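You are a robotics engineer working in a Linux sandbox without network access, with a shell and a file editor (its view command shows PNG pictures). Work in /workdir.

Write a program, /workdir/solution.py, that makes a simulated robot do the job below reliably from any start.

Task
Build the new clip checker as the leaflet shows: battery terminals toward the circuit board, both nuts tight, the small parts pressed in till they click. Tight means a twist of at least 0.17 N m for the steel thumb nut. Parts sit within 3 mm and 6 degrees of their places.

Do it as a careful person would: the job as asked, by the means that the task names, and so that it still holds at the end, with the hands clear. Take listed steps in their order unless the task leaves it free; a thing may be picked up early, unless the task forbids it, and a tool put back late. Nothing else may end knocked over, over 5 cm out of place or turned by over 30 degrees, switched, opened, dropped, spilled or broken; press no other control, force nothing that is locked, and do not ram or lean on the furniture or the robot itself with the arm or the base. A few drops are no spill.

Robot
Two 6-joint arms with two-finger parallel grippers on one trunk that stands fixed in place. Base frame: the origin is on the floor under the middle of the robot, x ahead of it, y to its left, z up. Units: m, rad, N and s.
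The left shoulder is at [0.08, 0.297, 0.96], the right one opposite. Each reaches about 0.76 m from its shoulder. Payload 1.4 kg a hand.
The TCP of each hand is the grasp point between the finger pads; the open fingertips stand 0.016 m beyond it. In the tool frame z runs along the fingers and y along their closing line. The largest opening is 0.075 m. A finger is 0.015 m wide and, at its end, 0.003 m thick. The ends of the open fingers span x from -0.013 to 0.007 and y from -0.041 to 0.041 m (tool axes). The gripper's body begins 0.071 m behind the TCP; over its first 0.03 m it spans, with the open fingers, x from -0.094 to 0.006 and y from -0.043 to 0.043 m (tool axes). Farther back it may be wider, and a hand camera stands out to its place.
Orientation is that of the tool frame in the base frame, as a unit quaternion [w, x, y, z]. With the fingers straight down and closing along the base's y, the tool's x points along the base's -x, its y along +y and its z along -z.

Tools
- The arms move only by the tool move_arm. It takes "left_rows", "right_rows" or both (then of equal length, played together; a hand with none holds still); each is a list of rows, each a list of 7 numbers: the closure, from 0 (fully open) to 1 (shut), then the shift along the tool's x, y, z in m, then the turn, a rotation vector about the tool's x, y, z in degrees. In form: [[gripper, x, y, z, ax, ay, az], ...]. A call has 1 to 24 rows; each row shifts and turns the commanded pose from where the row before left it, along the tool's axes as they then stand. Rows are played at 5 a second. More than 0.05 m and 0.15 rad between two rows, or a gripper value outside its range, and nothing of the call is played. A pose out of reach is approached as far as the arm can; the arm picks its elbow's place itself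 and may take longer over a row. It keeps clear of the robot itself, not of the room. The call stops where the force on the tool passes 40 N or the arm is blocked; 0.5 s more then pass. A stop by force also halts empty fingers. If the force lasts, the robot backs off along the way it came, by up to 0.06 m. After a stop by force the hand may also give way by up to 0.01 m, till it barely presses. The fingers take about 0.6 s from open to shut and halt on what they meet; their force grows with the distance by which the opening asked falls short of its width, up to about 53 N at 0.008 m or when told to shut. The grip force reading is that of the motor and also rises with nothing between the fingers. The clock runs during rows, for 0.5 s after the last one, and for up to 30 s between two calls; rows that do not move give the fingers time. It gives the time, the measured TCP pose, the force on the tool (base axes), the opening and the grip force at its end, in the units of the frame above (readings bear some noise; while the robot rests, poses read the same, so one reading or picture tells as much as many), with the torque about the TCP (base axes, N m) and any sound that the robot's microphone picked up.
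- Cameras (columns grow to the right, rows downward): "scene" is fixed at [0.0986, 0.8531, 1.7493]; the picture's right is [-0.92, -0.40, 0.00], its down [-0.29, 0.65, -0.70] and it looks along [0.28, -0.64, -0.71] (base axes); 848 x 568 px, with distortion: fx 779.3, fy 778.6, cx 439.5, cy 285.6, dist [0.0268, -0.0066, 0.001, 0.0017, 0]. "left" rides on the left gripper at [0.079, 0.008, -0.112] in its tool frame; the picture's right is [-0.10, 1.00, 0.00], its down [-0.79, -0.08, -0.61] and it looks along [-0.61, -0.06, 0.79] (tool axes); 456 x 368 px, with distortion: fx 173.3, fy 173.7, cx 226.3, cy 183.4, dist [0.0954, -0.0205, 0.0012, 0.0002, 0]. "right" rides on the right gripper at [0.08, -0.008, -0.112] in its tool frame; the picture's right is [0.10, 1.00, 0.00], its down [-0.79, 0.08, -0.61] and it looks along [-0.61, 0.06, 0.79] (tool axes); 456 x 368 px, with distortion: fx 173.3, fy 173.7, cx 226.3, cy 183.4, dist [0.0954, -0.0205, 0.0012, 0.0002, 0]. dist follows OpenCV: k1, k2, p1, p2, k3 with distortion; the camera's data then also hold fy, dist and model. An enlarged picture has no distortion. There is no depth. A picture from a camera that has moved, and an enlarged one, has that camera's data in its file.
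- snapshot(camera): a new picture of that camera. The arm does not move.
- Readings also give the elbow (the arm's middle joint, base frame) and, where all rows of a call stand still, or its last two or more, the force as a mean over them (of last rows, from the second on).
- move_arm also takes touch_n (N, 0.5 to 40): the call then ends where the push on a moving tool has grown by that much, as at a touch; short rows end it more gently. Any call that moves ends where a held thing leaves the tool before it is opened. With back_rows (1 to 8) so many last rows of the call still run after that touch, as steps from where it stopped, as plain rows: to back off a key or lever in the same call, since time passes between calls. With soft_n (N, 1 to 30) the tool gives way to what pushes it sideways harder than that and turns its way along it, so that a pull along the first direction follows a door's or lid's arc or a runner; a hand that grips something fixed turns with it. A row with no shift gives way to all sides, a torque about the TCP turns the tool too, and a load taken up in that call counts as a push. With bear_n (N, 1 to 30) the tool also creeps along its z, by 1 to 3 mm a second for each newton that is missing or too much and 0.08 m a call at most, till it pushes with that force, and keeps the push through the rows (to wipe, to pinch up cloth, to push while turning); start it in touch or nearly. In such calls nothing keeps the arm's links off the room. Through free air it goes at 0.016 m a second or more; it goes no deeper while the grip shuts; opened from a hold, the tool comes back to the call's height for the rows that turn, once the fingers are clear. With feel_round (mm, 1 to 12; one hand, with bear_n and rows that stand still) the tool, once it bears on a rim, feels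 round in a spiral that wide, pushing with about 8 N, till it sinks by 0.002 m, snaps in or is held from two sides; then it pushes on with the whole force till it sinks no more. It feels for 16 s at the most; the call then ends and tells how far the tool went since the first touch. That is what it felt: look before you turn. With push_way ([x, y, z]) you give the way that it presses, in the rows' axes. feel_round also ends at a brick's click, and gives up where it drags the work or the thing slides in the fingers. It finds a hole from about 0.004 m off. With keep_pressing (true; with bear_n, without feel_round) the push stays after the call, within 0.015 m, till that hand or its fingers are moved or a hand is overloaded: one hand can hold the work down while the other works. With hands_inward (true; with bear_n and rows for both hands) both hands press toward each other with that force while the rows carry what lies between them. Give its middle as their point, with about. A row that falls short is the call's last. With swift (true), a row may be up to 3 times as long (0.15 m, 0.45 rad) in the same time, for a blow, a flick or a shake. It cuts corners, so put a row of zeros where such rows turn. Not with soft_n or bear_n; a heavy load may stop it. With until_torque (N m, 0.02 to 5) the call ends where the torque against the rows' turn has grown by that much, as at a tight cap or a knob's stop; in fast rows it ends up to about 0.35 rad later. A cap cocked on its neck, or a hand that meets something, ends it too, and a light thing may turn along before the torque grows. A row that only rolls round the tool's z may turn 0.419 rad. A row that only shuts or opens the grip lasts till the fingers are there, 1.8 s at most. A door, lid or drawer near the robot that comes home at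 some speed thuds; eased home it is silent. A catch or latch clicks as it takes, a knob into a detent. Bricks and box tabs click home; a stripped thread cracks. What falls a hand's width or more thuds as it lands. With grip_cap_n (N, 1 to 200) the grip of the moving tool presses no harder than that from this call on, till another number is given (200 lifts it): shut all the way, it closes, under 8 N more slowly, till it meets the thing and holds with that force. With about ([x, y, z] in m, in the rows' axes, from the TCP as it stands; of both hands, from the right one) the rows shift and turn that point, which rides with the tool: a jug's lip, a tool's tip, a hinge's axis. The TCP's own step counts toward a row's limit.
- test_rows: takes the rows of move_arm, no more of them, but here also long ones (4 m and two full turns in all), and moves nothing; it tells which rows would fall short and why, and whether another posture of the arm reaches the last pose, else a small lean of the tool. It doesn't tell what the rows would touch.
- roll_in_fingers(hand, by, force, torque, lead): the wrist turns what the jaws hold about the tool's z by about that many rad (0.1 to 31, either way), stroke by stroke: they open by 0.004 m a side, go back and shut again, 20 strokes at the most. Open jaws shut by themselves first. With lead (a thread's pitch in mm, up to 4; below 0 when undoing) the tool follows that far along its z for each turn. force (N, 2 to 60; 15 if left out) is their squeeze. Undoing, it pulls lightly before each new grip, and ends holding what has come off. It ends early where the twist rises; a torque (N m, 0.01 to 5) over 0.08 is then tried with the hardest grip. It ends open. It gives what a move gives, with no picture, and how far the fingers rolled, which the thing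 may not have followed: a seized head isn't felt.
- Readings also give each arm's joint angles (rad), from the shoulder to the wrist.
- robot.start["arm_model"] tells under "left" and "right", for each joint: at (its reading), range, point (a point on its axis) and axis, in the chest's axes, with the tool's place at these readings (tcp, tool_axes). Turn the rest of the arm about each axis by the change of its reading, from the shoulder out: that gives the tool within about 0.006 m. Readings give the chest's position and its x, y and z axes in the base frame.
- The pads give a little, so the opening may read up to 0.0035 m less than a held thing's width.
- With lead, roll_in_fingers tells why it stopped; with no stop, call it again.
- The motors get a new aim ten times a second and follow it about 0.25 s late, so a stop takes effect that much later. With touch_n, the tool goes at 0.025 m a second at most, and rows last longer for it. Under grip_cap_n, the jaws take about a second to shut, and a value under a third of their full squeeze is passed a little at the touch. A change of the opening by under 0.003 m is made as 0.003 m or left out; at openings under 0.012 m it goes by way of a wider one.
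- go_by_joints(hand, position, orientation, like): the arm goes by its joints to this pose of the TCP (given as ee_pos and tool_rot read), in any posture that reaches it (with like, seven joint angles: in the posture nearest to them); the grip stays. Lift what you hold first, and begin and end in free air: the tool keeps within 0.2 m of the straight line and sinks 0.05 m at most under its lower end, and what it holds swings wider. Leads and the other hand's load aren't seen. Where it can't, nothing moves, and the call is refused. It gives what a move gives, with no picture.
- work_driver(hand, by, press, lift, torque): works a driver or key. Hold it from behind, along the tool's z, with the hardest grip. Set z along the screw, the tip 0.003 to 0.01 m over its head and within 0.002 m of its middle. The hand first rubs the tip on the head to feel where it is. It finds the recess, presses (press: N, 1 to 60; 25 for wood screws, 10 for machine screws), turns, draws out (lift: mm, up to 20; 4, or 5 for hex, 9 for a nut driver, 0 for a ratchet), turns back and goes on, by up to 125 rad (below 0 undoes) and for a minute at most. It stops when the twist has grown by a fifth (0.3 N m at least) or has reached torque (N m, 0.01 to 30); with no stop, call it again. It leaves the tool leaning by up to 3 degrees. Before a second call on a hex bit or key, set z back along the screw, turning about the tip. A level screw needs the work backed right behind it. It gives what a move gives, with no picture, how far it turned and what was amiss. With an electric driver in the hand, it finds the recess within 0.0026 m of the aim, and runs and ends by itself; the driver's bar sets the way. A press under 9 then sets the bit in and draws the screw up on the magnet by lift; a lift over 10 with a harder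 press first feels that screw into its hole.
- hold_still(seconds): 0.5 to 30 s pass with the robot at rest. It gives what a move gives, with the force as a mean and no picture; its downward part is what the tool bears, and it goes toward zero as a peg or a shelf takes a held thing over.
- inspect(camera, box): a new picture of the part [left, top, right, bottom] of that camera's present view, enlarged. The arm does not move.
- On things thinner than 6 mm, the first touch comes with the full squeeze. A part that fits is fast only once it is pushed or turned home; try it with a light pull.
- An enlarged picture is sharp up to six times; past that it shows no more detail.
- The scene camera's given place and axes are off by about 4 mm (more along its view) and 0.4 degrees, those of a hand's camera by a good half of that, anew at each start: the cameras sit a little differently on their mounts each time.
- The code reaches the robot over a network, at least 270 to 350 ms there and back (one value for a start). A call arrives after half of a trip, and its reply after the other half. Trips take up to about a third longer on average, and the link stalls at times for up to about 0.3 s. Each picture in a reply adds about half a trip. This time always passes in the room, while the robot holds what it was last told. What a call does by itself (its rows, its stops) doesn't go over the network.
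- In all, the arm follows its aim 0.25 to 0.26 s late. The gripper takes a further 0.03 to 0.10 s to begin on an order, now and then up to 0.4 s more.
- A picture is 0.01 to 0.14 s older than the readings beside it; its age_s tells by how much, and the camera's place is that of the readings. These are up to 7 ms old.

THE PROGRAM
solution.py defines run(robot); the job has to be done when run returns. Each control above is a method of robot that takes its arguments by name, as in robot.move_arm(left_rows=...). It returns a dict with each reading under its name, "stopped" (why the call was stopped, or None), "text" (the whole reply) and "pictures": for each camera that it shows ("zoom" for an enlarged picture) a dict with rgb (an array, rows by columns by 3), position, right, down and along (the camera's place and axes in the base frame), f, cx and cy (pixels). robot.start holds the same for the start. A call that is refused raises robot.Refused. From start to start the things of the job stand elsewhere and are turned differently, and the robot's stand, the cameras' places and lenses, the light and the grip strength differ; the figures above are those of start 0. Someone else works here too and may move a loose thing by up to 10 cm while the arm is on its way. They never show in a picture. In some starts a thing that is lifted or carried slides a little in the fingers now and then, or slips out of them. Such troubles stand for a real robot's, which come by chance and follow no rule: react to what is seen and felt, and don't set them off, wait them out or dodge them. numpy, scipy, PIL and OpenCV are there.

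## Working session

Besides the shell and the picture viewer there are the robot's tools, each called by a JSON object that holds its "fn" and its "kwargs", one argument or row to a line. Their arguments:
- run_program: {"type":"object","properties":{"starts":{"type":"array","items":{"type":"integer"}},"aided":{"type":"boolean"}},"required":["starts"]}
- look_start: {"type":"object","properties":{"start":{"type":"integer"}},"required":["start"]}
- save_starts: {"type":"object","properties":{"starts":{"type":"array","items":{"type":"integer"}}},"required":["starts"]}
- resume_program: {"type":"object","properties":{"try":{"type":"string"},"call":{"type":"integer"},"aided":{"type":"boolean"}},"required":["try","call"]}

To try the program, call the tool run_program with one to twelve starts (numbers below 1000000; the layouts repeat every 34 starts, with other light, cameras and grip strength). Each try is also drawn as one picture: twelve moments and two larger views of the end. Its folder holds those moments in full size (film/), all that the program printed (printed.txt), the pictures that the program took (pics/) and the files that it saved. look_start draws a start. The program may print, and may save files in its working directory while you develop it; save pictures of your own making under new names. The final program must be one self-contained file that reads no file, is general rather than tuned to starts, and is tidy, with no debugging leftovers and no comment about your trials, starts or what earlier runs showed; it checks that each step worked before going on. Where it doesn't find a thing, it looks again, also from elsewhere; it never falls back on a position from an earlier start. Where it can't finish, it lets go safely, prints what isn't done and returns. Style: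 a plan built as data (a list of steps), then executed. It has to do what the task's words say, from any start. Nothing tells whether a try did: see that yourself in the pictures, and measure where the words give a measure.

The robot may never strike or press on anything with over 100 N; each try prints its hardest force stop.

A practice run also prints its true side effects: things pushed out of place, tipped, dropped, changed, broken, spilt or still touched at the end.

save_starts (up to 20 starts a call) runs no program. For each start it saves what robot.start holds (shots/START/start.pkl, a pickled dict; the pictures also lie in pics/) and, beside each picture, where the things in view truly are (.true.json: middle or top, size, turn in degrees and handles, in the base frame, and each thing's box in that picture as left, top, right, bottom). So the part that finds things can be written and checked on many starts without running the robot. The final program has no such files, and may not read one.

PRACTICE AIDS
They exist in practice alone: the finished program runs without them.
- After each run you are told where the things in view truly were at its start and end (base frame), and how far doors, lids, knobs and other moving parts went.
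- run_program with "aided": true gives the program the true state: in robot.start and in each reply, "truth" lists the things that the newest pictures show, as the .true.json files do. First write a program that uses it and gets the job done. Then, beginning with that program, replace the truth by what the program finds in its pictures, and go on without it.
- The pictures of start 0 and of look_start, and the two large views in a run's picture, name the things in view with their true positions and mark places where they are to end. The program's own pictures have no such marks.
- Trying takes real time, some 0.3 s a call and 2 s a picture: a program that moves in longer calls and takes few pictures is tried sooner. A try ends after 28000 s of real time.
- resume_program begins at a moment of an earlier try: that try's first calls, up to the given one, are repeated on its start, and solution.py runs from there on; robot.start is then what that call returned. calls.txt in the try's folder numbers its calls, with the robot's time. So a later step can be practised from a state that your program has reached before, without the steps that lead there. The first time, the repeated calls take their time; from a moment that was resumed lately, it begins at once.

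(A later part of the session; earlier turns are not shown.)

```bash
cd /workdir/dev; cat src/a_geometry.py src/b_shapes.py src/c_pictures.py
```

```text
"""Builds the clip checker with a two-armed robot.

The hand cameras are calibrated on the case, the loose parts are found by fitting their shapes to picture edges,
and the steps of PLAN are carried out one by one: look, plan a grip, move the part, and look again.
"""
import itertools
from dataclasses import dataclass, field
from functools import cached_property, lru_cache

import cv2
import numpy as np
from scipy.optimize import least_squares
from scipy.spatial.transform import Rotation

MM = 1e-3
DEG = np.pi / 180
UP = np.array([0.0, 0.0, 1.0])
inv, norm = np.linalg.inv, np.linalg.norm


class Trouble(Exception):
    """Something did not go as planned; the step looks again and goes on from what it sees."""


# ---------------------------------------------------------------- Poses

def rot(axis, angle):
    angle = np.asarray(angle, float)
    j, k = (axis + 1) % 3, (axis + 2) % 3
    R = np.zeros(angle.shape + (3, 3))
    R[..., axis, axis] = 1
    R[..., j, j] = R[..., k, k] = np.cos(angle)
    R[..., k, j], R[..., j, k] = np.sin(angle), -np.sin(angle)
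    return R


def pose(R=np.eye(3), p=(0, 0, 0)):
    R, p = np.asarray(R, float), np.asarray(p, float)
    T = np.zeros(np.broadcast_shapes(R.shape[:-2], p.shape[:-1]) + (4, 4))
    T[..., :3, :3], T[..., :3, 3], T[..., 3, 3] = R, p, 1
    return T


def shift(x=0.0, y=0.0, z=0.0):
    return pose(p=np.stack(np.broadcast_arrays(x, y, z), -1))


def move(T, points):
    return points @ np.swapaxes(T[..., :3, :3], -1, -2) + (T[:3, 3] if T.ndim == 2 else T[..., None, :3, 3])


def unit(v):
    return v / np.maximum(norm(v, axis=-1, keepdims=True), 1e-12)


def turn_of(R):
    return Rotation.from_matrix(R[..., :3, :3]).as_rotvec()


def nudge(T, x):
    """Shifts a pose by x[:3] and turns it about its own origin by x[3:], both in the outer axes."""
    return pose(Rotation.from_rotvec(x[..., 3:]).as_matrix() @ T[..., :3, :3], T[..., :3, 3] + x[..., :3])


def offset(A, B):
    """The nudge that leads from pose A to pose B."""
    turn = turn_of(B[..., :3, :3] @ np.swapaxes(A[..., :3, :3], -1, -2))
    return np.concatenate([B[..., :3, 3] - A[..., :3, 3], turn], -1)


def swing(a, b):
    """The smallest turn that takes the direction a into b, as a rotation vector."""
    axis = np.cross(a, b)
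    return unit(axis) * np.arctan2(norm(axis), a @ b)


def grid(*axes):
    return np.stack(np.meshgrid(*axes, indexing='ij'), -1).reshape(-1, len(axes))


def deviation(shifts, turns):
    """A pose's uncertainty from millimetres and degrees, each one number or three."""
    return np.r_[np.ones(3) * shifts * MM, np.ones(3) * turns * DEG]
# ---------------------------------------------------------------- Shapes (all sizes in mm)

def turned(profile, x=0, y=0, z=0, sides=24):
    """Rings of a round body from (radius, height) pairs, listed from below outward and up."""
    a = np.arange(sides) * 2 * np.pi / sides
    return MM * np.array([np.c_[x + r * np.cos(a), y + r * np.sin(a), z + h + 0 * a] for r, h in profile])


def boxed(length, width, profile, x=0, y=0, z=0):
    """Rings of a box from (inset, height) pairs; an inset of None closes the face."""
    corners = np.array([[1, 1], [-1, 1], [-1, -1], [1, -1]])
    halves = [(0, 0) if inset is None else (length / 2 - inset, width / 2 - inset) for inset, _ in profile]
    return MM * np.array([np.c_[corners * half + (x, y), [z + h] * 4] for half, (_, h) in zip(halves, profile)])


def round_socket(outer, inner, floor, top, x, y):
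    return turned([(outer, floor), (outer, top), (inner + 0.9, top), (inner, top - 1), (inner, floor)], x, y)


def box_socket(length, width, wall, floor, top, x, y, chamfer=0.9):
    profile = [(0, floor), (0, top), (wall - chamfer, top), (wall, top - 1.1 * chamfer), (wall, floor)]
    return boxed(length, width, profile, x, y)


def block(length, width, height, foot, top=0.0, x=0):
    """A box about its middle, with chamfers at its foot and its top."""
    profile = [(None, 0), (foot, 0), (0, foot), (0, height - top)] + [(top, height)] * (top > 0) + [(None, height)]
    return boxed(length, width, profile, x, z=-height / 2)


class Shape:
    """A body made of lofted rings, as faces that hide things and edges that can be seen."""

    def __init__(self, *lofts):
        quads, normals, edges = [], [], []
        for rings in lofts:
            after = np.roll(rings, -1, 1)
            quad = np.stack([rings[:-1], after[:-1], after[1:], rings[1:]], 2)
            n = unit(np.cross(quad[:, :, 2] - quad[:, :, 0], quad[:, :, 3] - quad[:, :, 1]))
            border = np.zeros(rings.shape[:2] + (1,))
            border[[0, -1]] = 1
            edges.append(np.concatenate([rings, after, np.r_[n[:1], n], np.r_[n, n[-1:]], border], 2))
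            edges.append(np.concatenate([rings[:-1], rings[1:], n, np.roll(n, 1, 1), 0 * border[1:]], 2))
            quads.append(quad.reshape(-1, 4, 3))
            normals.append(n.reshape(-1, 3))
        self.quads, self.normals = np.concatenate(quads), np.concatenate(normals)
        e = np.concatenate([edge.reshape(-1, 13) for edge in edges])
        bend = np.where(e[:, 12] > 0, 0, np.sum(e[:, 6:9] * e[:, 9:12], 1))
        keep = (norm(e[:, 3:6] - e[:, :3], axis=1) > 1e-5) & (bend < 0.9999)
        self.ends, self.sides = e[keep, :6].reshape(-1, 2, 3), e[keep, 6:12].reshape(-1, 2, 3)
        self.sharp = bend[keep] < 0.8
        self.points = np.unique(self.quads.reshape(-1, 3).round(6), axis=0)
        self.low, self.high = self.points.min(0), self.points.max(0)
        self.radius = norm(self.points, axis=1).max()

    @cached_property
    def bulk(self):
        """Points that stand for the whole body in tests for room."""
        x, y = (np.linspace(a, b, int((b - a) / (9 * MM)) + 2) for a, b in zip(self.low[:2], self.high[:2]))
        return grid(x, y, [self.low[2], self.high[2]])

    def front_faces(self, T):
        """The faces that look toward a camera at the origin, in its axes."""
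        quads, normals = move(T, self.quads), self.normals @ T[:3, :3].T
        keep = (np.sum(normals * quads[:, 0], 1) < 0) & (quads[:, :, 2].min(1) > 4 * MM)
        return quads[keep], normals[keep]


STUD = [(6, 3), (6, 37), (3, 37), (3, 52), (2, 53), (0, 53)]
PEG = [(5.5, 3), (5.5, 9), (3, 9), (3, 15), (1.6, 18), (0, 18)]
STANDOFF = [(5.5, 3), (5.5, 9), (0, 9)]
CASE = Shape(boxed(160, 120, [(0, 0), (0, 37), (3, 37), (3, 3), (None, 3)]),
             box_socket(55.5, 35.8, 2.05, 3, 6, -35, 26, 1.35), box_socket(54, 31.7, 2.05, 3, 6, -35, -26, 1.35),
             turned(PEG, 15, 36), turned(PEG, 43, -36), turned(STANDOFF, 51, 36), turned(STANDOFF, 11, -36),
             turned(STUD, -70, 12), turned(STUD, 70, 12))
BOARD = Shape(boxed(56, 88, [(None, 0), (0, 0), (0, 1.6), (None, 1.6)]),
              turned([(3.4, 1.6), (3.4, 0)], -16, 36), turned([(3.4, 1.6), (3.4, 0)], 12, -36),
              boxed(14.8, 21.8, [(0, 1.6), (0, 18.2), (None, 18.2)], -13.6, 0),
              box_socket(19.8, 23.8, 1.95, 1.6, 6.6, 14, 21), round_socket(11.5, 8.45, 1.6, 6.6, 14, -14.1))
PANEL = Shape(boxed(160, 120, [(None, 0), (0, 0), (0, 3), (None, 3)]),
              *[turned([(3.55, 3), (3.55, 0)], x, 12) for x in (-70, 70)],
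              box_socket(37.8, 35.7, 3.45, 3, 14, -25, 18), box_socket(28.75, 21.65, 2.9, 3, 8, -35, -37),
              *[round_socket(10.4, 7.45, 3, 8, 22, y) for y in (40, 12, -16)], round_socket(12.45, 9.45, 3, 8, 19, -43))
BATTERY = Shape(block(46, 26, 17, 0.85, 0.85, x=-1.5),
                *[turned([(3.1, 21.5), (3.1, 24.5), (0, 24.5)], y, sides=16)[..., [2, 0, 1]] for y in (-6.3, 6.3)])
BALLAST = Shape(block(50, 30, 16, 0.8, 0.8))
RELAY = Shape(block(15, 19, 18, 1))
NEST = Shape(np.r_[block(30, 28, 22.6, 0.8)[:-1], boxed(11.7, 9, [(0, 11.3), (0, -1.2), (None, -1.2)])])
ROCKER_TOP = [boxed(9, 10.8, [(0, 6), (0, 6.9), (None, 6.9)], x) for x in (-4.5, 4.5)]
for half in ROCKER_TOP:
    half[1:, :, 2] += abs(half[1:, :, 0]) * 0.21
ROCKER = Shape(block(22, 15, 15, 1) - 1.5 * MM * UP, *ROCKER_TOP)
BUZZER = Shape(turned([(0, 0), (7.1, 0), (8, 1), (8, 16), (1.6, 16), (1.6, 16.2), (0, 16.2)], z=-8))
KEY = Shape(turned([(0, 0), (8, 0), (9, 1), (9, 16), (8, 17), (0, 17)], z=-8.5))
LENS = Shape(turned([(0, 0), (6.1, 0), (7, 0.9), (7, 13.8), (5.8, 16.3), (3.6, 17.4), (0, 18)], z=-9))
NUT = Shape(turned([(3.25, 0.8), (4.1, 0), (7, 0), (7, 4), (11.4, 4), (12.2, 5), (12.2, 13), (11.4, 14), (3.25, 14),
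                    (3.25, 0.8)], z=-7))

# A finger's cross-sections in the tool frame: z, back x, front x, inner y and outer y from the pad.
FINGER = np.array([[-62, -94, 8, 3.3, 27.5], [-48, -64, 7.7, 2.6, 21.8], [-33, -46.5, 7.4, 1.9, 15.7],
                   [-11, -28.2, 7, 0.75, 7.4], [16, -5.5, 6.5, 0.15, 3]])
FINGERTIP, WIDEST = 16 * MM, 75 * MM


def fingers(opening):
    lofts = []
    for side in (-1, 1):
        rings = [boxed(front - back, outer - inner, [(0, z)], (front + back) / 2,
                       side * (opening / MM + inner + outer) / 2)[0] for z, back, front, inner, outer in FINGER]
        lofts.append(np.array(rings + [np.tile(rings[-1].mean(0), (4, 1))]))
    return Shape(*lofts)


@lru_cache(None)
def hand_points(opening):
    """Points on the fingers' ends, and on the rest of the hand with its camera, for an opening in whole mm."""
    def section(z, count):
        back, front, inner, outer = (np.interp(z, FINGER[:, 0], column) for column in FINGER.T[1:])
        y = opening / 2 + np.array([inner, outer])
        return grid(np.linspace(back, front, count), np.r_[y, -y], [z])

    ends = [section(z, 5 + (16 - z) // 4) for z in (16, 13, 10, 6, 2, -3, -8, -14)]
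    rest = [section(z, 9) for z in (-22, -30, -38, -46, -54, -62)]
    rest.append(grid(np.linspace(-94, 6, 10), np.linspace(-1, 1, 9) * max(43, opening / 2 + 28), [-66, -90]))
    rest.append(grid([68, 84, 100], [-22, -8, 8, 22], [-98, -130]))
    rest.append(grid([-90, -74, -44, -14, 14, 40], [-28, 0, 28], [-112]))
    return np.concatenate(ends) * MM, np.concatenate(rest) * MM
# ---------------------------------------------------------------- Fitting shapes to pictures

def covered(points, faces):
    """Which points (camera axes) lie behind one of the faces."""
    quads, normals = (np.concatenate(part) for part in zip(*faces))
    ray, flat = points[:, :2] / points[:, 2:], quads[..., :2] / quads[..., 2:]
    low, high = flat.min(1), flat.max(1)
    i, j = np.nonzero((ray[:, :1] > low[:, 0]) & (ray[:, :1] < high[:, 0])
                      & (ray[:, 1:] > low[:, 1]) & (ray[:, 1:] < high[:, 1]))
    side, rel = np.roll(flat, -1, 1)[j] - flat[j], ray[i, None] - flat[j]
    inside = (side[..., 0] * rel[..., 1] - side[..., 1] * rel[..., 0] <= 1e-14).all(1)
    behind = np.sum(normals[j] * (points[i] - quads[j, 0]), 1) < -0.1 * MM
    return np.bincount(i[inside & behind], minlength=len(points)) > 0


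class Picture:
    """An undistorted picture with its camera's pose and its colour gradients."""

    def __init__(self, rgb, f, centre, camera):
        self.rgb, self.f, self.centre = rgb, f, np.array(centre, float)
        self.size = np.array(rgb.shape[1::-1])
        self.tone = cv2.GaussianBlur(np.log(rgb.astype(np.float32) + 25), (0, 0), 0.9)
        self.gx, self.gy = (cv2.Sobel(self.tone, cv2.CV_32F, d, 1 - d, scale=1 / 8) for d in (1, 0))
        self.noise = max(float(np.median(np.sqrt((self.gx ** 2 + self.gy ** 2).sum(2))[::4, ::4])), 0.003)
        self.maps = {}
        self.stand(camera)

    def stand(self, camera):
        self.camera, self.view, self.screens = camera, inv(camera), []

    def hide_behind(self, things):
        """Edges behind these shapes, each with its pose, are not looked for."""
        self.screens = [shape.front_faces(self.view @ T) for shape, T in things]

    def pixels(self, local):
        return local[..., :2] / local[..., 2:] * self.f + self.centre

    def project(self, points):
        return self.pixels(move(self.view, points))

    def scale(self, point):
        """Pixels per metre at a point."""
        return self.f / max(move(self.view, point)[2], 0.05)

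    def on_level(self, pixel, z):
        ray = self.camera[:3, :3] @ np.r_[(pixel - self.centre) / self.f, 1]
        return self.camera[:3, 3] + ray * (z - self.camera[2, 3]) / ray[2]

    def outline(self, shape, T, spacing):
        """Points along the visible edges of a shape: in its own frame, as pixels, and their normals."""
        M = self.view @ T
        ends = move(M, shape.ends)
        front = np.einsum('eki,ei->ek', shape.sides @ M[:3, :3].T, ends[:, 0] + ends[:, 1]) < 0
        use = np.nonzero(np.where(shape.sharp, front[:, 0] | front[:, 1], front[:, 0] != front[:, 1])
                         & (ends[:, :, 2].min(1) > 0.01))[0]
        flat = self.pixels(ends[use])
        along = flat[:, 1] - flat[:, 0]
        stops = np.r_[0, np.cumsum(np.minimum(norm(along, axis=1), 2000))]
        at = np.arange(spacing / 2, stops[-1], spacing)
        k = np.searchsorted(stops, at) - 1
        t = ((at - stops[k]) / (stops[k + 1] - stops[k]))[:, None]
        own = shape.ends[use[k], 0] * (1 - t) + shape.ends[use[k], 1] * t
        local = move(M, own)
        px = self.pixels(local)
        keep = np.nonzero(((px > 3) & (px < self.size - 4)).all(1))[0]
        keep = keep[~covered(local[keep], [shape.front_faces(M)] + self.screens)]
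        return own[keep], px[keep], unit(along[k[keep]])[:, ::-1] * (1, -1)

    def strength(self, across, lengthwise):
        g = np.maximum(across - 0.7 * lengthwise, 0) ** 2
        return g / (g + (2.5 * self.noise) ** 2)

    def edges_near(self, px, normal, reach):
        """Offsets and strengths of the picture's edges along each normal."""
        steps = np.arange(-reach - 1, reach + 2)
        tangent = normal[:, ::-1] * (1, -1)
        gx = gy = 0
        for aside in (-1.5, 0, 1.5):
            at = (px[:, None] + steps[:, None] * normal[:, None] + aside * tangent[:, None]).astype(np.float32)
            gx, gy = (g + cv2.remap(src, at, None, cv2.INTER_LINEAR) / 3 for g, src in ((gx, self.gx), (gy, self.gy)))
        nx, ny = normal.T[:, :, None, None].astype(np.float32)
        across, lengthwise = norm(gx * nx + gy * ny, axis=2), norm(gx * ny - gy * nx, axis=2)
        a, b, c = across[:, :-2], across[:, 1:-1], across[:, 2:]
        value = self.strength(b, lengthwise[:, 1:-1]) * ((b >= a) & (b > c)) * (0.6 + 0.4 * b / (b + 15 * self.noise))
        place = steps[1:-1] + np.clip((c - a) / np.maximum(4 * b - 2 * a - 2 * c, 1e-9), -0.5, 0.5)
        best = np.argsort(-value, 1)[:, :min(5, reach + 1)]
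        return np.take_along_axis(place, best, 1), np.take_along_axis(value, best, 1)

    @cached_property
    def directed_edges(self):
        """Edge strength in each of eight directions."""
        xx, yy, xy = ((a * b).sum(2) for a, b in ((self.gx, self.gx), (self.gy, self.gy), (self.gx, self.gy)))
        angle = np.arange(8, dtype=np.float32)[:, None, None] * np.pi / 8
        c, s = np.cos(angle), np.sin(angle)
        across = np.maximum(xx * c * c + 2 * xy * c * s + yy * s * s, 0)
        value = self.strength(np.sqrt(across), 2.2 * np.sqrt(np.maximum(xx + yy - across, 0)))
        return [cv2.blur(layer, (3, 3)) for layer in value]

    def slide(self, shape, T, reach, cell):
        """Slides a shape's outline by up to reach (m), in cells of so many pixels: the best worth and pose."""
        scale = self.scale(T[:3, 3])
        n = int(reach * scale / cell / 2) * 2 + 2
        if (cell, n) not in self.maps:
            maps = [cv2.blur(cv2.dilate(layer, np.ones((cell + 1 | 1,) * 2)), (cell | 1,) * 2)[::cell, ::cell]
                    for layer in self.directed_edges]
            maps = np.pad([m - 0.5 * cv2.blur(m, (15, 15)) - 0.15 for m in maps], ((0, 0), (n, n + 1), (n, n + 1)))
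            self.maps[cell, n] = np.lib.stride_tricks.sliding_window_view(maps, (2 * n + 1,) * 2, (1, 2))
        spacing = max(cell * 1.5, shape.radius * scale / 16)
        _, px, normal = self.outline(shape, T, spacing)
        way = np.round(np.arctan2(normal[:, 1], normal[:, 0]) / np.pi * 8).astype(int) % 8
        col, row = np.round(px / cell).astype(int).T
        total = self.maps[cell, n][way, row, col].sum(0) * spacing / scale / MM
        row, col = np.unravel_index(np.argmax(total), total.shape)
        return total[row, col], pose(T[:3, :3], self.on_level(
            self.project(T[:3, 3]) + (np.array([col, row]) - n) * cell, T[2, 3]))


@dataclass
class Fit:
    """A pose, the share of its visible edges that the pictures show, and the length of those edges in mm."""
    pose: np.ndarray
    share: float
    length: float

    @property
    def worth(self):
        return (self.share - 0.2) * self.length


def refine(shape, T, pictures, spread, prior=None, reaches=(8, 4, 3), slack=0.01 * MM, axes=np.eye(3)):
    """Fits a shape's pose to the edges in pictures.

    spread is the prior's deviation along the given axes; slack is how far each camera's aim may be off.
    """
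    prior = T if prior is None else prior
    scales = np.array([picture.scale(T[:3, 3]) for picture in pictures])
    both = np.kron(np.eye(2), axes)
    stiff = np.diag(np.r_[np.zeros(6), np.repeat((slack * scales) ** -2.0, 2)])
    stiff[:6, :6] = both @ np.diag(spread ** -2.0) @ both.T
    slips = np.zeros((len(pictures), 2))

    def matches(reach):
        for k, picture in enumerate(pictures):
            spacing = max(2.5, min(shape.radius * scales[k], 300) / 36)
            own, px, normal = picture.outline(shape, T, spacing)
            if len(own) > 5:
                yield k, spacing, own, px + slips[k], normal, *picture.edges_near(px + slips[k], normal, reach)

    for reach in reaches:
        found = list(matches(reach))
        for sigma, haste in zip(reach * np.array([0.5, 0.38, 0.29, 0.22]), (1.3, 1.3, 1.3, 1)):
            H, b = stiff.copy(), stiff @ np.r_[offset(T, prior), -slips.ravel()]
            for k, _, own, px, normal, places, values in found:
                lever = own @ T[:3, :3].T
                local = move(pictures[k].view, lever + T[:3, 3])
                g = np.c_[normal, -np.sum(normal * local[:, :2] / local[:, 2:], 1)] * pictures[k].f / local[:, 2:]
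                g = g @ pictures[k].view[:3, :3]
                J = np.c_[g, np.cross(lever, g), np.zeros((len(g), slips.size))]
                J[:, 6 + 2 * k:8 + 2 * k] = normal
                miss = places - np.sum((pictures[k].pixels(local) + slips[k] - px) * normal, 1)[:, None]
                like = values * np.exp(-0.5 * (miss / sigma) ** 2)
                weight = like / (like.sum(1, keepdims=True) + 0.12) / (4 * sigma ** 2)
                H += J.T @ (J * weight.sum(1)[:, None])
                b += J.T @ np.sum(weight * miss, 1)
            step = haste * np.linalg.solve(H, b)
            T, slips = nudge(T, step[:6]), slips + step[6:].reshape(-1, 2)
    seen = length = 0.0
    for k, spacing, own, _, _, places, values in matches(3):
        piece = spacing / scales[k] / MM / len(pictures)
        seen += (values * np.exp(-0.5 * (places / 1.1) ** 2)).max(1).sum() * piece
        length += len(own) * piece
    return Fit(T, seen / max(length, 1e-9), length)


def best_of(fits):
    return max(fits, key=lambda fit: fit.worth)


def polish(shape, fit, pictures, spread, jolt, tries, prior=None, **options):
    """Fits again from jolted poses, to get out of a match with the wrong one of two near edges."""
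    prior = fit.pose if prior is None else prior
    axes = np.kron(np.eye(2), options.get('axes', np.eye(3)))
    for x in np.random.default_rng(0).normal(size=(tries, 6)) * jolt:
        fit = best_of([fit, refine(shape, nudge(fit.pose, axes @ x), pictures, spread, prior, **options)])
    return fit


def locate(shape, guesses, pictures, reach, spread, keep, **options):
    """Slides each guessed pose over the first picture and refines the most promising ones: fits, best first."""
    scale = pictures[0].scale(guesses[0][:3, 3])
    cell = int(np.clip(round(scale * (0.7 * MM + shape.radius * 0.025)), 2, 5))
    slid = sorted((pictures[0].slide(shape, T, reach, cell) for T in guesses), key=lambda found: -found[0])
    fits = [refine(shape, T, pictures, spread, reaches=(2 * cell + 1, cell + 1, 3), **options) for _, T in slid[:keep]]
    return sorted(fits, key=lambda fit: -fit.worth)
```

```bash
cd /workdir/dev; cat src/d_arm.py
```

```text
# ---------------------------------------------------------------- The arms

LOW = np.array([-2.583, -1.535, 0.26, -1.535, 0.035, -2.059])
HIGH = np.array([3.019, 2.059, 3.054, 1.535, 3.106, 2.059])
UPPER_ARM, FOREARM, FOREARM_RISE = 0.264, np.hypot(0.245, 0.06), np.arctan2(0.06, 0.245)
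WRIST_DROP, WRIST_TO_TCP = 0.074, np.array([0.044, 0.0, 0.1663])
DOWN = np.diag([-1.0, 1.0, -1.0])
STIFFNESS = np.array([80.0, 80, 80, 10, 10, 10])
DRAG = np.array([3, 6, 5, 4, 5, 4]) * 1e-3
WRIST_MOTORS = np.r_[grid([-35, 0, 45, 88], [-33, 0, 33], [-40, 25]), grid([-38, 38], [-40, 40], [50, 105])] * MM

# Deviations of an arm's faults: joint zeros, sag and play of the joints, its foot's place, and its camera's aim.
FAULTS = np.r_[[0.035] * 6, 1e-5, 0.02, 0.02, 0.12, 0.1, 1e-5, [0.001] * 6, [0.008] * 3, [0.003] * 3, [0.005] * 3]


def links(side, q):
    """The poses of the wrist (before its last two joints) and of the tool; side is 1 for the left arm, else -1."""
    heading = rot(2, -side * q[..., 0])
    upper, fore = q[..., 1], q[..., 1] + q[..., 2] - np.pi / 2 - FOREARM_RISE
    pitch = q[..., 1] + q[..., 2] + q[..., 3] - np.pi
    out = 0.02 + UPPER_ARM * np.sin(upper) + FOREARM * np.cos(fore) - WRIST_DROP * np.sin(pitch)
    rise = UPPER_ARM * np.cos(upper) - FOREARM * np.sin(fore) - WRIST_DROP * np.cos(pitch)
    centre = heading[..., 0] * out[..., None] + UP * rise[..., None] + (0.06, 0.3 * side, 0.96)
    wrist = heading @ rot(1, pitch)
    tool = wrist @ rot(0, side * (q[..., 4] - np.pi / 2)) @ rot(2, side * q[..., 5]) @ DOWN
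    return pose(wrist, centre), pose(tool, centre + tool @ WRIST_TO_TCP)


def forward(side, q):
    return links(side, q)[1]


def inverse(side, T):
    centre = T[..., :3, 3] - T[..., :3, :3] @ WRIST_TO_TCP - (0.06, 0.3 * side, 0.96)
    heading = np.arctan2(centre[..., 1], centre[..., 0])
    M = rot(2, -heading) @ T[..., :3, :3] @ DOWN
    pitch, roll = np.arctan2(M[..., 0, 2], M[..., 2, 2]), np.arctan2(M[..., 1, 0], M[..., 1, 1])
    lean = -np.arcsin(np.clip(M[..., 1, 2], -1, 1))
    out = np.hypot(centre[..., 0], centre[..., 1]) - 0.02 + WRIST_DROP * np.sin(pitch)
    rise = centre[..., 2] + WRIST_DROP * np.cos(pitch)
    bend = np.arccos(np.clip((out ** 2 + rise ** 2 - UPPER_ARM ** 2 - FOREARM ** 2) / (2 * UPPER_ARM * FOREARM), -1, 1))
    shoulder = np.arctan2(out, rise) - np.arctan2(FOREARM * np.sin(bend), UPPER_ARM + FOREARM * np.cos(bend))
    elbow = bend + FOREARM_RISE
    return np.stack([-side * heading, shoulder, elbow, pitch + np.pi - shoulder - elbow, np.pi / 2 + side * lean,
                     side * roll], -1)


def leeway(q):
    """How far the joints are from their nearest limit."""
    return np.minimum(q - LOW, HIGH - q).min(-1)


def point_rates(side, q, point):
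    """How fast a point of the tool moves with each joint: one row a joint."""
    places = forward(side, q[..., None, :] + 1e-5 * np.eye(7, 6, -1)) @ np.r_[point, 1]
    return (places[..., 1:, :3] - places[..., :1, :3]) / 1e-5


def camera_pose(shot):
    axes = Rotation.from_matrix(np.c_[shot['right'], shot['down'], shot['along']]).as_matrix()
    return pose(axes, shot['position'])


class Arm:
    """One arm with its camera. It turns readings into true poses, and true poses into rows."""

    def __init__(self, robot, name):
        self.robot, self.name, self.side = robot, name, 1 if name == 'left' else -1
        self.read(robot.start)
        self.lens = robot.start['pictures'][name]
        self.given_mount = inv(forward(self.side, self.joints)) @ camera_pose(self.lens)
        self.mount = self.given_mount
        self.faults = np.zeros(len(FAULTS))
        self.ordered, self.in_step = self.joints, False
        self.closure, self.squeeze = 0.0, 200
        self.heard = ''

    def read(self, reply):
        w, x, y, z = reply[self.name + '_tool_rot']
        tool = pose(Rotation.from_quat([x, y, z, w]).as_matrix(), reply[self.name + '_ee_pos'])
        self.joints, self.opening = inverse(self.side, tool), reply[self.name + '_gripper_width']
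        self.force = np.array(reply.get(self.name + '_mean force', reply[self.name + '_force']))
        self.moment = np.array(reply[self.name + '_moment'])

    def bent(self, q, lag, faults):
        """What the true joint angles have beyond the readings q, while the motors pull ahead by lag."""
        levers = point_rates(self.side, q, (-0.044, 0, -0.12))[..., 2]
        return faults[:6] - faults[6:12] * levers + faults[12:18] * np.tanh(lag / 0.002)

    def true_pose(self, q, lag=0.0, faults=None):
        faults = self.faults if faults is None else faults
        return shift(*faults[18:21]) @ forward(self.side, q + self.bent(q, lag, faults))

    def joints_for(self, T, rounds=2):
        """The readings at which the tool truly stands at T."""
        q = true = inverse(self.side, shift(*-self.faults[18:21]) @ T)
        for _ in range(rounds):
            q = true - self.bent(q, 0.0, self.faults)
        return q

    def rough_joints(self, T):
        return inverse(self.side, shift(*-self.faults[18:21]) @ T) - self.faults[:6]

    @property
    def pose(self):
        return self.true_pose(self.joints, self.ordered - self.joints)

    @property
    def eye(self):
        """The camera's pose in the tool frame."""
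        return nudge(np.eye(4), self.faults[21:]) @ self.mount

    def jump(self, q):
        T = forward(self.side, q)
        x, y, z, w = Rotation.from_matrix(T[:3, :3]).as_quat().tolist()
        reply = self.robot.go_by_joints(hand=self.name, position=T[:3, 3].tolist(), orientation=[w, x, y, z],
                                        like=np.insert(q, 2, 0).tolist())
        self.read(reply)
        self.ordered, self.in_step = (self.joints, False) if reply['stopped'] else (q, True)

    def play(self, path, closure=None, swift=False):
        """Orders the joints along a path, one row or more for each of its points."""
        self.closure = self.closure if closure is None else closure
        limit = 2.9 if swift else 0.95
        points = [self.ordered]
        for q in np.clip(path, LOW - 0.02, HIGH + 0.02):
            for count in itertools.count(1):
                between = np.linspace(points[-1], q, count + 1)
                tools = forward(self.side, between)
                steps = norm(offset(tools[:-1], tools[1:]).reshape(-1, 2, 3), axis=2)
                if (steps <= limit * np.array([0.05, 0.15])).all():
                    break
            points += list(between[1:])
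        tools = forward(self.side, np.array(points))
        steps = inv(tools[:-1]) @ tools[1:]
        rows = np.c_[np.full(len(steps), self.closure), steps[:, :3, 3], turn_of(steps) / DEG]
        for first in range(0, len(rows), 24):
            reply = self.robot.move_arm(**{self.name + '_rows': rows[first:first + 24].tolist()},
                                        grip_cap_n=self.squeeze, swift=swift)
            self.read(reply)
            self.heard += reply['text'].lower()
            self.ordered = points[min(first + 24, len(rows))]
            trace_call(self, reply)  # dev
            if reply['stopped']:
                self.ordered, self.in_step = self.joints, False
                raise Trouble(f'the {self.name} arm was stopped: {reply["stopped"]}')

    def open_to(self, opening):
        closure = float(np.clip(1 - opening / WIDEST, 0, 1))
        if abs(closure - self.closure) > 0.01:
            self.play([self.ordered] * 2, closure)

    def shut(self, squeeze):
        self.squeeze = squeeze
        self.play([self.ordered] * 5, 1.0)

    def ahead(self, q):
        """The order that brings the joints to q in spite of their friction."""
        way = q - self.joints
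        lag = np.sign(way) * np.clip((self.ordered - self.joints) * np.sign(way), DRAG, 5 * DRAG)
        return np.where(abs(way) > 0.0012, q + lag, self.ordered)

    def glide(self, T, pace=8 * MM):
        """Moves the tool to T along a straight line, by so much a row."""
        now = self.pose
        way = offset(now, T)
        count = int(max(norm(way[:3]) / pace, norm(way[3:]) / (8 * pace))) + 1
        path = self.joints_for(nudge(now, np.linspace(0, 1, count + 1)[:, None] * way))
        path += self.joints - path[0]
        lag = DRAG * np.clip(np.diff(path, axis=0) * count / 0.004, -1, 1)
        self.play(path[1:] + lag)

    def settle(self, T, within=0.5 * MM, point=(0, 0, 0.01), tries=7):
        """Corrects what friction leaves over, till a point of the tool is where T puts it. Gives the rest."""
        for left in range(tries, -1, -1):
            now = self.pose
            miss = (T - now)[:3] @ np.r_[point, 1]
            if not left or (norm(miss * (1, 1, 0.7)) < within and norm(offset(now, T)[3:]) < 25 * within):
                return norm(miss)
            here, there = self.joints_for(np.array([now, T]))
            self.play([self.ahead(self.joints + there - here)])

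    def bear(self, force, point=(0, 0, 0.01), rows=3):
        """Pushes with a point of the tool against what it touches."""
        order = self.joints + point_rates(self.side, self.joints, point) @ force / STIFFNESS
        self.play(np.linspace(self.ordered, order, rows + 1)[1:])

    def picture(self, point, radius):
        """An enlarged picture of what lies within radius of a point."""
        local = move(inv(self.pose @ self.eye), point)
        ray = local[:2] / local[2]
        spread = 1 + ray @ ray * (self.lens['dist'][0] + ray @ ray * self.lens['dist'][1])
        size = np.array(self.lens['rgb'].shape[1::-1])
        half = size * np.clip(self.lens['f'] * radius * norm(local) / local[2] ** 2 / size[1], 1 / 12, 1 / 2)
        middle = np.clip((self.lens['cx'], self.lens['cy']) + self.lens['f'] * ray * spread, half, size - half)
        box = np.r_[middle - half, middle + half].round().astype(int).tolist()
        shot = self.robot.inspect(camera=self.name, box=box)['pictures']['zoom']
        self.joints = inverse(self.side, camera_pose(shot) @ inv(self.given_mount))
        picture = Picture(shot['rgb'], shot['f'], (shot['cx'], shot['cy']), self.pose @ self.eye)
        trace_picture(self, picture)  # dev
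        return picture

    def find_fingers(self):
        """Corrects the camera's mount by where it sees the open fingers."""
        picture = self.picture(self.pose[:3, 3], 0.05)
        shape, spread = fingers(self.opening), deviation(2.5, 0.2)
        fit = polish(shape, refine(shape, self.pose, [picture], spread), [picture], spread, spread / 2, 6, self.pose)
        trace_fit('fingers', shape, fit, [picture])  # dev
        if fit.share > 0.25:
            self.mount = inv(fit.pose) @ picture.camera

    def calibrate(self, sightings, case, anchored):
        """Fits the faults to sightings of the case (joints, lag, its pose in the camera). Gives the case's pose."""
        q, lag, seen = (np.array(column) for column in zip(*sightings))
        loose = deviation((50, 50, 0), (0, 0, 6)) * (not anchored)

        def misses(x):
            faults = x[6:] * FAULTS
            found = self.true_pose(q, lag, faults) @ nudge(np.eye(4), faults[21:]) @ self.mount @ seen
            miss = offset(found, nudge(case, x[:6] * loose)) / deviation(0.5, 0.15)
            return np.r_[(miss / (1 + (miss / 3) ** 2) ** 0.25).ravel(), x]

        x = least_squares(misses, np.r_[np.zeros(6), self.faults / FAULTS], max_nfev=40).x
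        self.faults = x[6:] * FAULTS
        self.residual = misses(x)[:6 * len(q)].reshape(-1, 6) * deviation(0.5, 0.15)  # dev
        return nudge(case, x[:6] * loose)
```

```bash
cd /workdir/dev; cat src/e_bench.py src/f_moving.py
```

```text
# ---------------------------------------------------------------- The parts and the bench

HALF_TURN = [np.eye(3), rot(2, np.pi)]
SPINS = list(rot(2, np.arange(24) * 15 * DEG))
UPRIGHT, ON_END, ON_SIDE, UPSIDE_DOWN = np.eye(3), rot(1, np.pi / 2), rot(0, np.pi / 2), rot(1, np.pi)
ANY_FACE = [UPRIGHT, ON_END, ON_SIDE, UPSIDE_DOWN]


@dataclass(eq=False)
class Kind:
    """A sort of part: its shape and colour, the turns that leave it as it was, and the faces it can rest on.

    The fingers take it by a box of the size grip about grip_at (mm), and stay above floor (mm) if it has one.
    """
    shape: Shape
    colour: str
    symmetry: list
    rests: list
    grip: tuple
    grip_at: tuple = (0, 0, 0)
    floor: float = None
    squeeze: float = 30

    @property
    def round(self):
        return len(self.symmetry) >= len(SPINS)

    def nearest(self, T, wanted):
        """Of the poses that look like T, the one that is turned least from wanted."""
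        alike = T @ pose(self.symmetry)
        T = alike[np.argmax(np.sum(alike[:, :3, :3] * wanted[:3, :3], (1, 2)))]
        return nudge(pose(wanted[:3, :3], T[:3, 3]), np.r_[0, 0, 0, swing(wanted[:3, 2], T[:3, 2])]) if self.round else T

    @lru_cache(None)
    def orientations(self, step, tilts=()):
        """All distinct ways to lie on a face or tilted from it by one of the tilts, step degrees apart."""
        leans = [np.eye(3)] + [rot(axis, sign * tilt * DEG) for tilt in tilts
                               for axis, sign in ([(1, 1), (1, -1)] if self.round else grid([0, 1], [1, -1]))]
        found = {}
        for lean, rest, yaw in itertools.product(leans, self.rests, np.arange(0, 360, step)):
            R = rot(2, yaw * DEG) @ lean @ rest
            alike = (R @ np.array(self.symmetry))[:, :, 2 * self.round:].round(3)
            found.setdefault(min(tuple(S.ravel()) for S in alike), R)
        return np.array(list(found.values()))

    def resting(self, R, place, level):
        """Poses with these orientations over a place, with their lowest point on a level."""
        return pose(R, np.r_[place[:2], level] - UP * (R[..., 2, :] @ self.shape.points.T).min(-1)[..., None])


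def both_ways(symmetry):
    return symmetry + [R @ rot(0, np.pi) for R in symmetry]


KINDS = {
    'panel': Kind(PANEL, 'light', [UPRIGHT], [UPRIGHT], (37.8, 35.7, 11), (-25, 18, 8.5), floor=4.5, squeeze=45),
    'circuit board': Kind(BOARD, 'green', [UPRIGHT], [UPRIGHT], (14.8, 21.8, 16.6), (-13.6, 0, 9.9), floor=5),
    'battery': Kind(BATTERY, 'dark', both_ways([UPRIGHT]), [UPRIGHT, ON_SIDE], (46, 26, 17), (-1.5, 0, 0)),
    'ballast': Kind(BALLAST, 'steel', both_ways(HALF_TURN), [UPRIGHT, ON_SIDE], (50, 30, 16), squeeze=45),
    'nest': Kind(NEST, 'teal', HALF_TURN, ANY_FACE, (30, 28, 22.6), squeeze=45),
    'nut': Kind(NUT, 'steel', SPINS, [UPRIGHT, ON_END, UPSIDE_DOWN], (24.4, 24.4, 9), (0, 0, 2)),
    'rocker': Kind(ROCKER, 'dark', HALF_TURN, ANY_FACE, (22, 15, 15), (0, 0, -1.5), squeeze=45),
    'relay': Kind(RELAY, 'orange', HALF_TURN, ANY_FACE, (15, 19, 18), squeeze=45),
    'key top': Kind(KEY, 'blue', both_ways(SPINS), [UPRIGHT, ON_END], (18, 18, 15), squeeze=45),
    'buzzer': Kind(BUZZER, 'dark', SPINS, [UPRIGHT, ON_END, UPSIDE_DOWN], (16, 16, 15), (0, 0, 0.5), squeeze=45),
    **{colour + ' lens': Kind(LENS, colour, SPINS, [UPRIGHT, ON_END, UPSIDE_DOWN], (14, 14, 13), (0, 0, -1.6), squeeze=45)
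       for colour in ('red', 'green', 'orange')},
}


@dataclass(eq=False)
class Part:
    name: str
    pose: np.ndarray = None
    fitted: bool = False

    @property
    def kind(self):
        return KINDS[self.name]


# Heights of the table and of the mat that carries the case; what stands round the case, in its frame.
TABLE, MAT = 0.740, 0.7497
MAT_SIZE, MAT_MIDDLE = np.array([510, 310]), np.array([0, -45])
WORK_AREA = np.array([[-310, -250], [300, 190]]) * MM
SURROUNDINGS = Shape(*[boxed(length, width, [(0, -10), (0, top), (None, top)], x, y) for length, width, top, x, y in [
    (*MAT_SIZE, 0, *MAT_MIDDLE),
    *[(36, 13, 13, 75 * i, 66.5 * j) for i, j in grid([-1, 1], [-1, 1])],
    *[(13, 36, 13, 86.5 * i, 55 * j) for i, j in grid([-1, 1], [-1, 1])],
    (220, 220, 30, -388, -48), (170, 190, 90, -390, -48), (220, 210, 32, 386, -55),
    *[(620, 300, 25 * k, 40, 325 + 10 * k) for k in range(1, 14)]]])
ROBOT_FRONT, ROBOT_TOP = 0.165, 0.95


class Relief:
    """The height of everything on the bench, a cell to a millimetre."""
    CORNER, CELLS = np.array([-0.2, -0.8]), np.array([1300, 1600])

    def __init__(self, things):
        self.exact = np.full(self.CELLS, TABLE, np.float32)
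        tops = np.concatenate([move(T, shape.quads)[shape.normals @ T[2, :3] > 0.05] for shape, T in things])
        for quad in sorted(tops, key=lambda quad: quad[:, 2].max()):
            cv2.fillConvexPoly(self.exact, self.cells(quad)[:, ::-1].astype(np.int32), float(quad[:, 2].max()))
        self.exact[:int((ROBOT_FRONT - self.CORNER[0]) / MM)] = ROBOT_TOP
        self.near, self.wide = (cv2.dilate(self.exact, cv2.getStructuringElement(cv2.MORPH_ELLIPSE, (n, n)))
                                for n in (5, 13))

    def cells(self, points):
        return np.clip(((points[..., :2] - self.CORNER) / MM + 0.5).astype(int), 0, self.CELLS - 1)

    def height(self, layer, points):
        cells = self.cells(points)
        return layer[cells[..., 0], cells[..., 1]]

    def gap(self, layer, T, points):
        """How far points, carried by each pose, stay above a layer."""
        points = move(T, points)
        return (points[..., 2] - self.height(layer, points)).min(-1)

    def room(self, arm, tools, opening, layer):
        """The gap under the fingers' ends, by the given layer, and under the rest of the hand, for each pose."""
        ends, rest = hand_points(round(opening / MM))
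        wrists = links(arm.side, inverse(arm.side, tools))[0]
        return self.gap(layer, tools, ends), np.minimum(self.gap(self.wide, tools, rest),
                                                        self.gap(self.wide, wrists, WRIST_MOTORS))


@dataclass
class Bench:
    """What is known of the things on the table."""
    parts: list
    case: np.ndarray = None

    def things(self, without=None):
        loose = [(part.kind.shape, part.pose) for part in self.parts if part.pose is not None and part is not without]
        return [(CASE, self.case)] + loose

    def relief(self, without=None):
        return Relief(self.things(without) + [(SURROUNDINGS, self.case)])

    def mat_depth(self, point):
        """How far a point lies inside the mat's rim; below zero outside it."""
        return (MAT_SIZE * MM / 2 - abs(move(inv(self.case), point)[..., :2] - MAT_MIDDLE * MM)).min(-1)

    def level(self, point):
        return np.where(self.mat_depth(point) > 0, MAT, TABLE)
# ---------------------------------------------------------------- Moving about and taking pictures

def leaning(heading, pitch, sideways=0.0):
    """The tool's axes with its back toward heading and its fingers leaning that way by pitch (degrees)."""
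    return rot(2, heading * DEG) @ rot(1, -pitch * DEG) @ rot(0, sideways * DEG) @ DOWN


VIEW_GRID = grid(np.arange(0, 360, 15), np.arange(-40, 46, 12), [-24, -12, 0, 12, 24])
VIEW_AXES = leaning(*VIEW_GRID.T)


class Mover:
    """Moves one arm at a time over the bench, while the other one waits at the side."""

    def __init__(self, robot, bench):
        self.robot, self.bench = robot, bench
        self.arms = [Arm(robot, name) for name in ('left', 'right')]
        self.active = None

    @staticmethod
    def waiting_joints(arm):
        return inverse(arm.side, pose(leaning(50 * arm.side, 0), (0.22, 0.55 * arm.side, 1.0)))

    def activate(self, arm):
        """Makes this arm, or none, the only one over the bench."""
        if self.active not in (None, arm):
            self.travel(self.active, self.waiting_joints(self.active))
        self.active = arm

    def travel(self, arm, goal, load=None, margin=12 * MM):
        """Goes to the joint angles goal, over whatever is in the way. load is a part and its pose in the tool."""
        self.activate(arm)
        relief = self.bench.relief(load and load[0])
        if not arm.in_step:
            arm.glide(shift(z=0.03) @ arm.pose)
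            arm.jump(arm.joints)

        def room(tools):
            gaps = [*relief.room(arm, tools, max(arm.opening, 0), relief.wide)]
            return np.min(gaps + ([relief.gap(relief.wide, tools @ load[1], load[0].kind.shape.bulk)] if load else []), 0)

        along = np.linspace(0, 1, int(abs(goal - arm.joints) @ (0.5, 0.4, 0.4, 0.25, 0.2, 0.12) / (7 * MM)) + 3)
        line = arm.joints + along[:, None] * (goal - arm.joints)
        tools = arm.true_pose(line)
        lack, way = margin - room(tools), line
        for extra in np.arange(0, 0.1, 0.015) if lack.max() > 0 else ():
            first = max(lack[0], 0) + np.arange(0, 0.25, 0.005)
            last = np.maximum(((lack[1:] - first[:, None] * (1 - along[1:])) / along[1:]).max(1), 0)
            k = np.argmin(first + last)
            lift = first[k] + (last[k] - first[k]) * along + extra
            way = np.clip(arm.joints_for(shift(z=lift) @ tools), LOW + 0.01, HIGH - 0.01)
            if room(arm.true_pose(way)).min() > 0.6 * margin:
                break
        else:
            if lack.max() > 0:
                raise Trouble(f'no free way for the {arm.name} arm')
        tools = arm.true_pose(way)
        effort = np.r_[0, np.cumsum((norm(offset(tools[:-1], tools[1:]).reshape(-1, 2, 3), axis=2) / (0.04, 0.13)).max(1))]
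        stops = np.linspace(0, effort[-1], int(effort[-1]) + 2)[1:]
        path = list(np.transpose([np.interp(stops, effort, column) for column in way.T]))
        if abs(way[0] - line[0]).max() > 0.004:
            path = list(np.linspace(line[0], way[0], 3)[1:]) + [way[0]] + path
        if abs(way[-1] - goal).max() > 0.004:
            path += list(np.linspace(way[-1], goal, 4))
        arm.play(path)

    def viewpoints(self, arm, relief, point, distance, toward, aims):
        """Joint angles that show a point from a direction near toward, and their costs; the best come first."""
        rays = np.c_[-np.sin(np.array(aims) * DEG), np.zeros(len(aims)), np.cos(np.array(aims) * DEG)]
        axes = np.repeat(VIEW_AXES, len(aims), 0)
        back = -np.einsum('nij,nj->ni', axes, np.tile(rays, (len(VIEW_AXES), 1)))
        tools = pose(axes, point + distance * back - axes @ arm.eye[:3, 3])
        q = arm.rough_joints(tools)
        cost = (np.arccos(np.clip(back @ toward, -1, 1)) / (12 * DEG)) ** 2 + 0.5 * abs(q - arm.joints).sum(1)
        cost += 2 * (1 + axes[:, 2, 2])
        order = np.nonzero(leeway(q) > 0.06)[0]
        order = order[np.argsort(cost[order])][:400]
        sight = point + np.arange(0.015, distance, 0.004)[:, None] * back[order, None]
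        free = (sight[..., 2] - relief.height(relief.wide, sight)).min(1) > 0
        order = order[free & (np.min(relief.room(arm, tools[order], WIDEST, relief.wide), 0) > 14 * MM)]
        return arm.joints_for(tools[order]), cost[order]

    def view(self, point, radius, distance, toward=UP, arms=None, part=None, aims=(6, 13, 20)):
        """Takes a picture of a point, from the best place that an arm can reach."""
        relief, options = self.bench.relief(part), []
        for arm, farther in itertools.product(arms or self.arms, (0, 0.04)):
            q, cost = self.viewpoints(arm, relief, point, distance + farther, toward, aims)
            if len(q):
                options.append((cost[0] + 50 * farther + (arm is not self.active) - 8 * point[1] * arm.side, arm, q[0]))
        if not options:
            raise Trouble('no arm can look there')
        _, arm, q = min(options, key=lambda option: option[0])
        self.travel(arm, q)
        arm.open_to(WIDEST)
        return self.picture(arm, point, radius, part)

    def picture(self, arm, point, radius, part=None):
        """A picture that knows what hides the given part in it."""
        picture = arm.picture(point, radius)
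        near = [thing for thing in self.bench.things(part) if norm(thing[1][:3, 3] - point) < 0.06 + thing[0].radius]
        picture.hide_behind(near + [(fingers(arm.opening), arm.pose)])
        return picture
```

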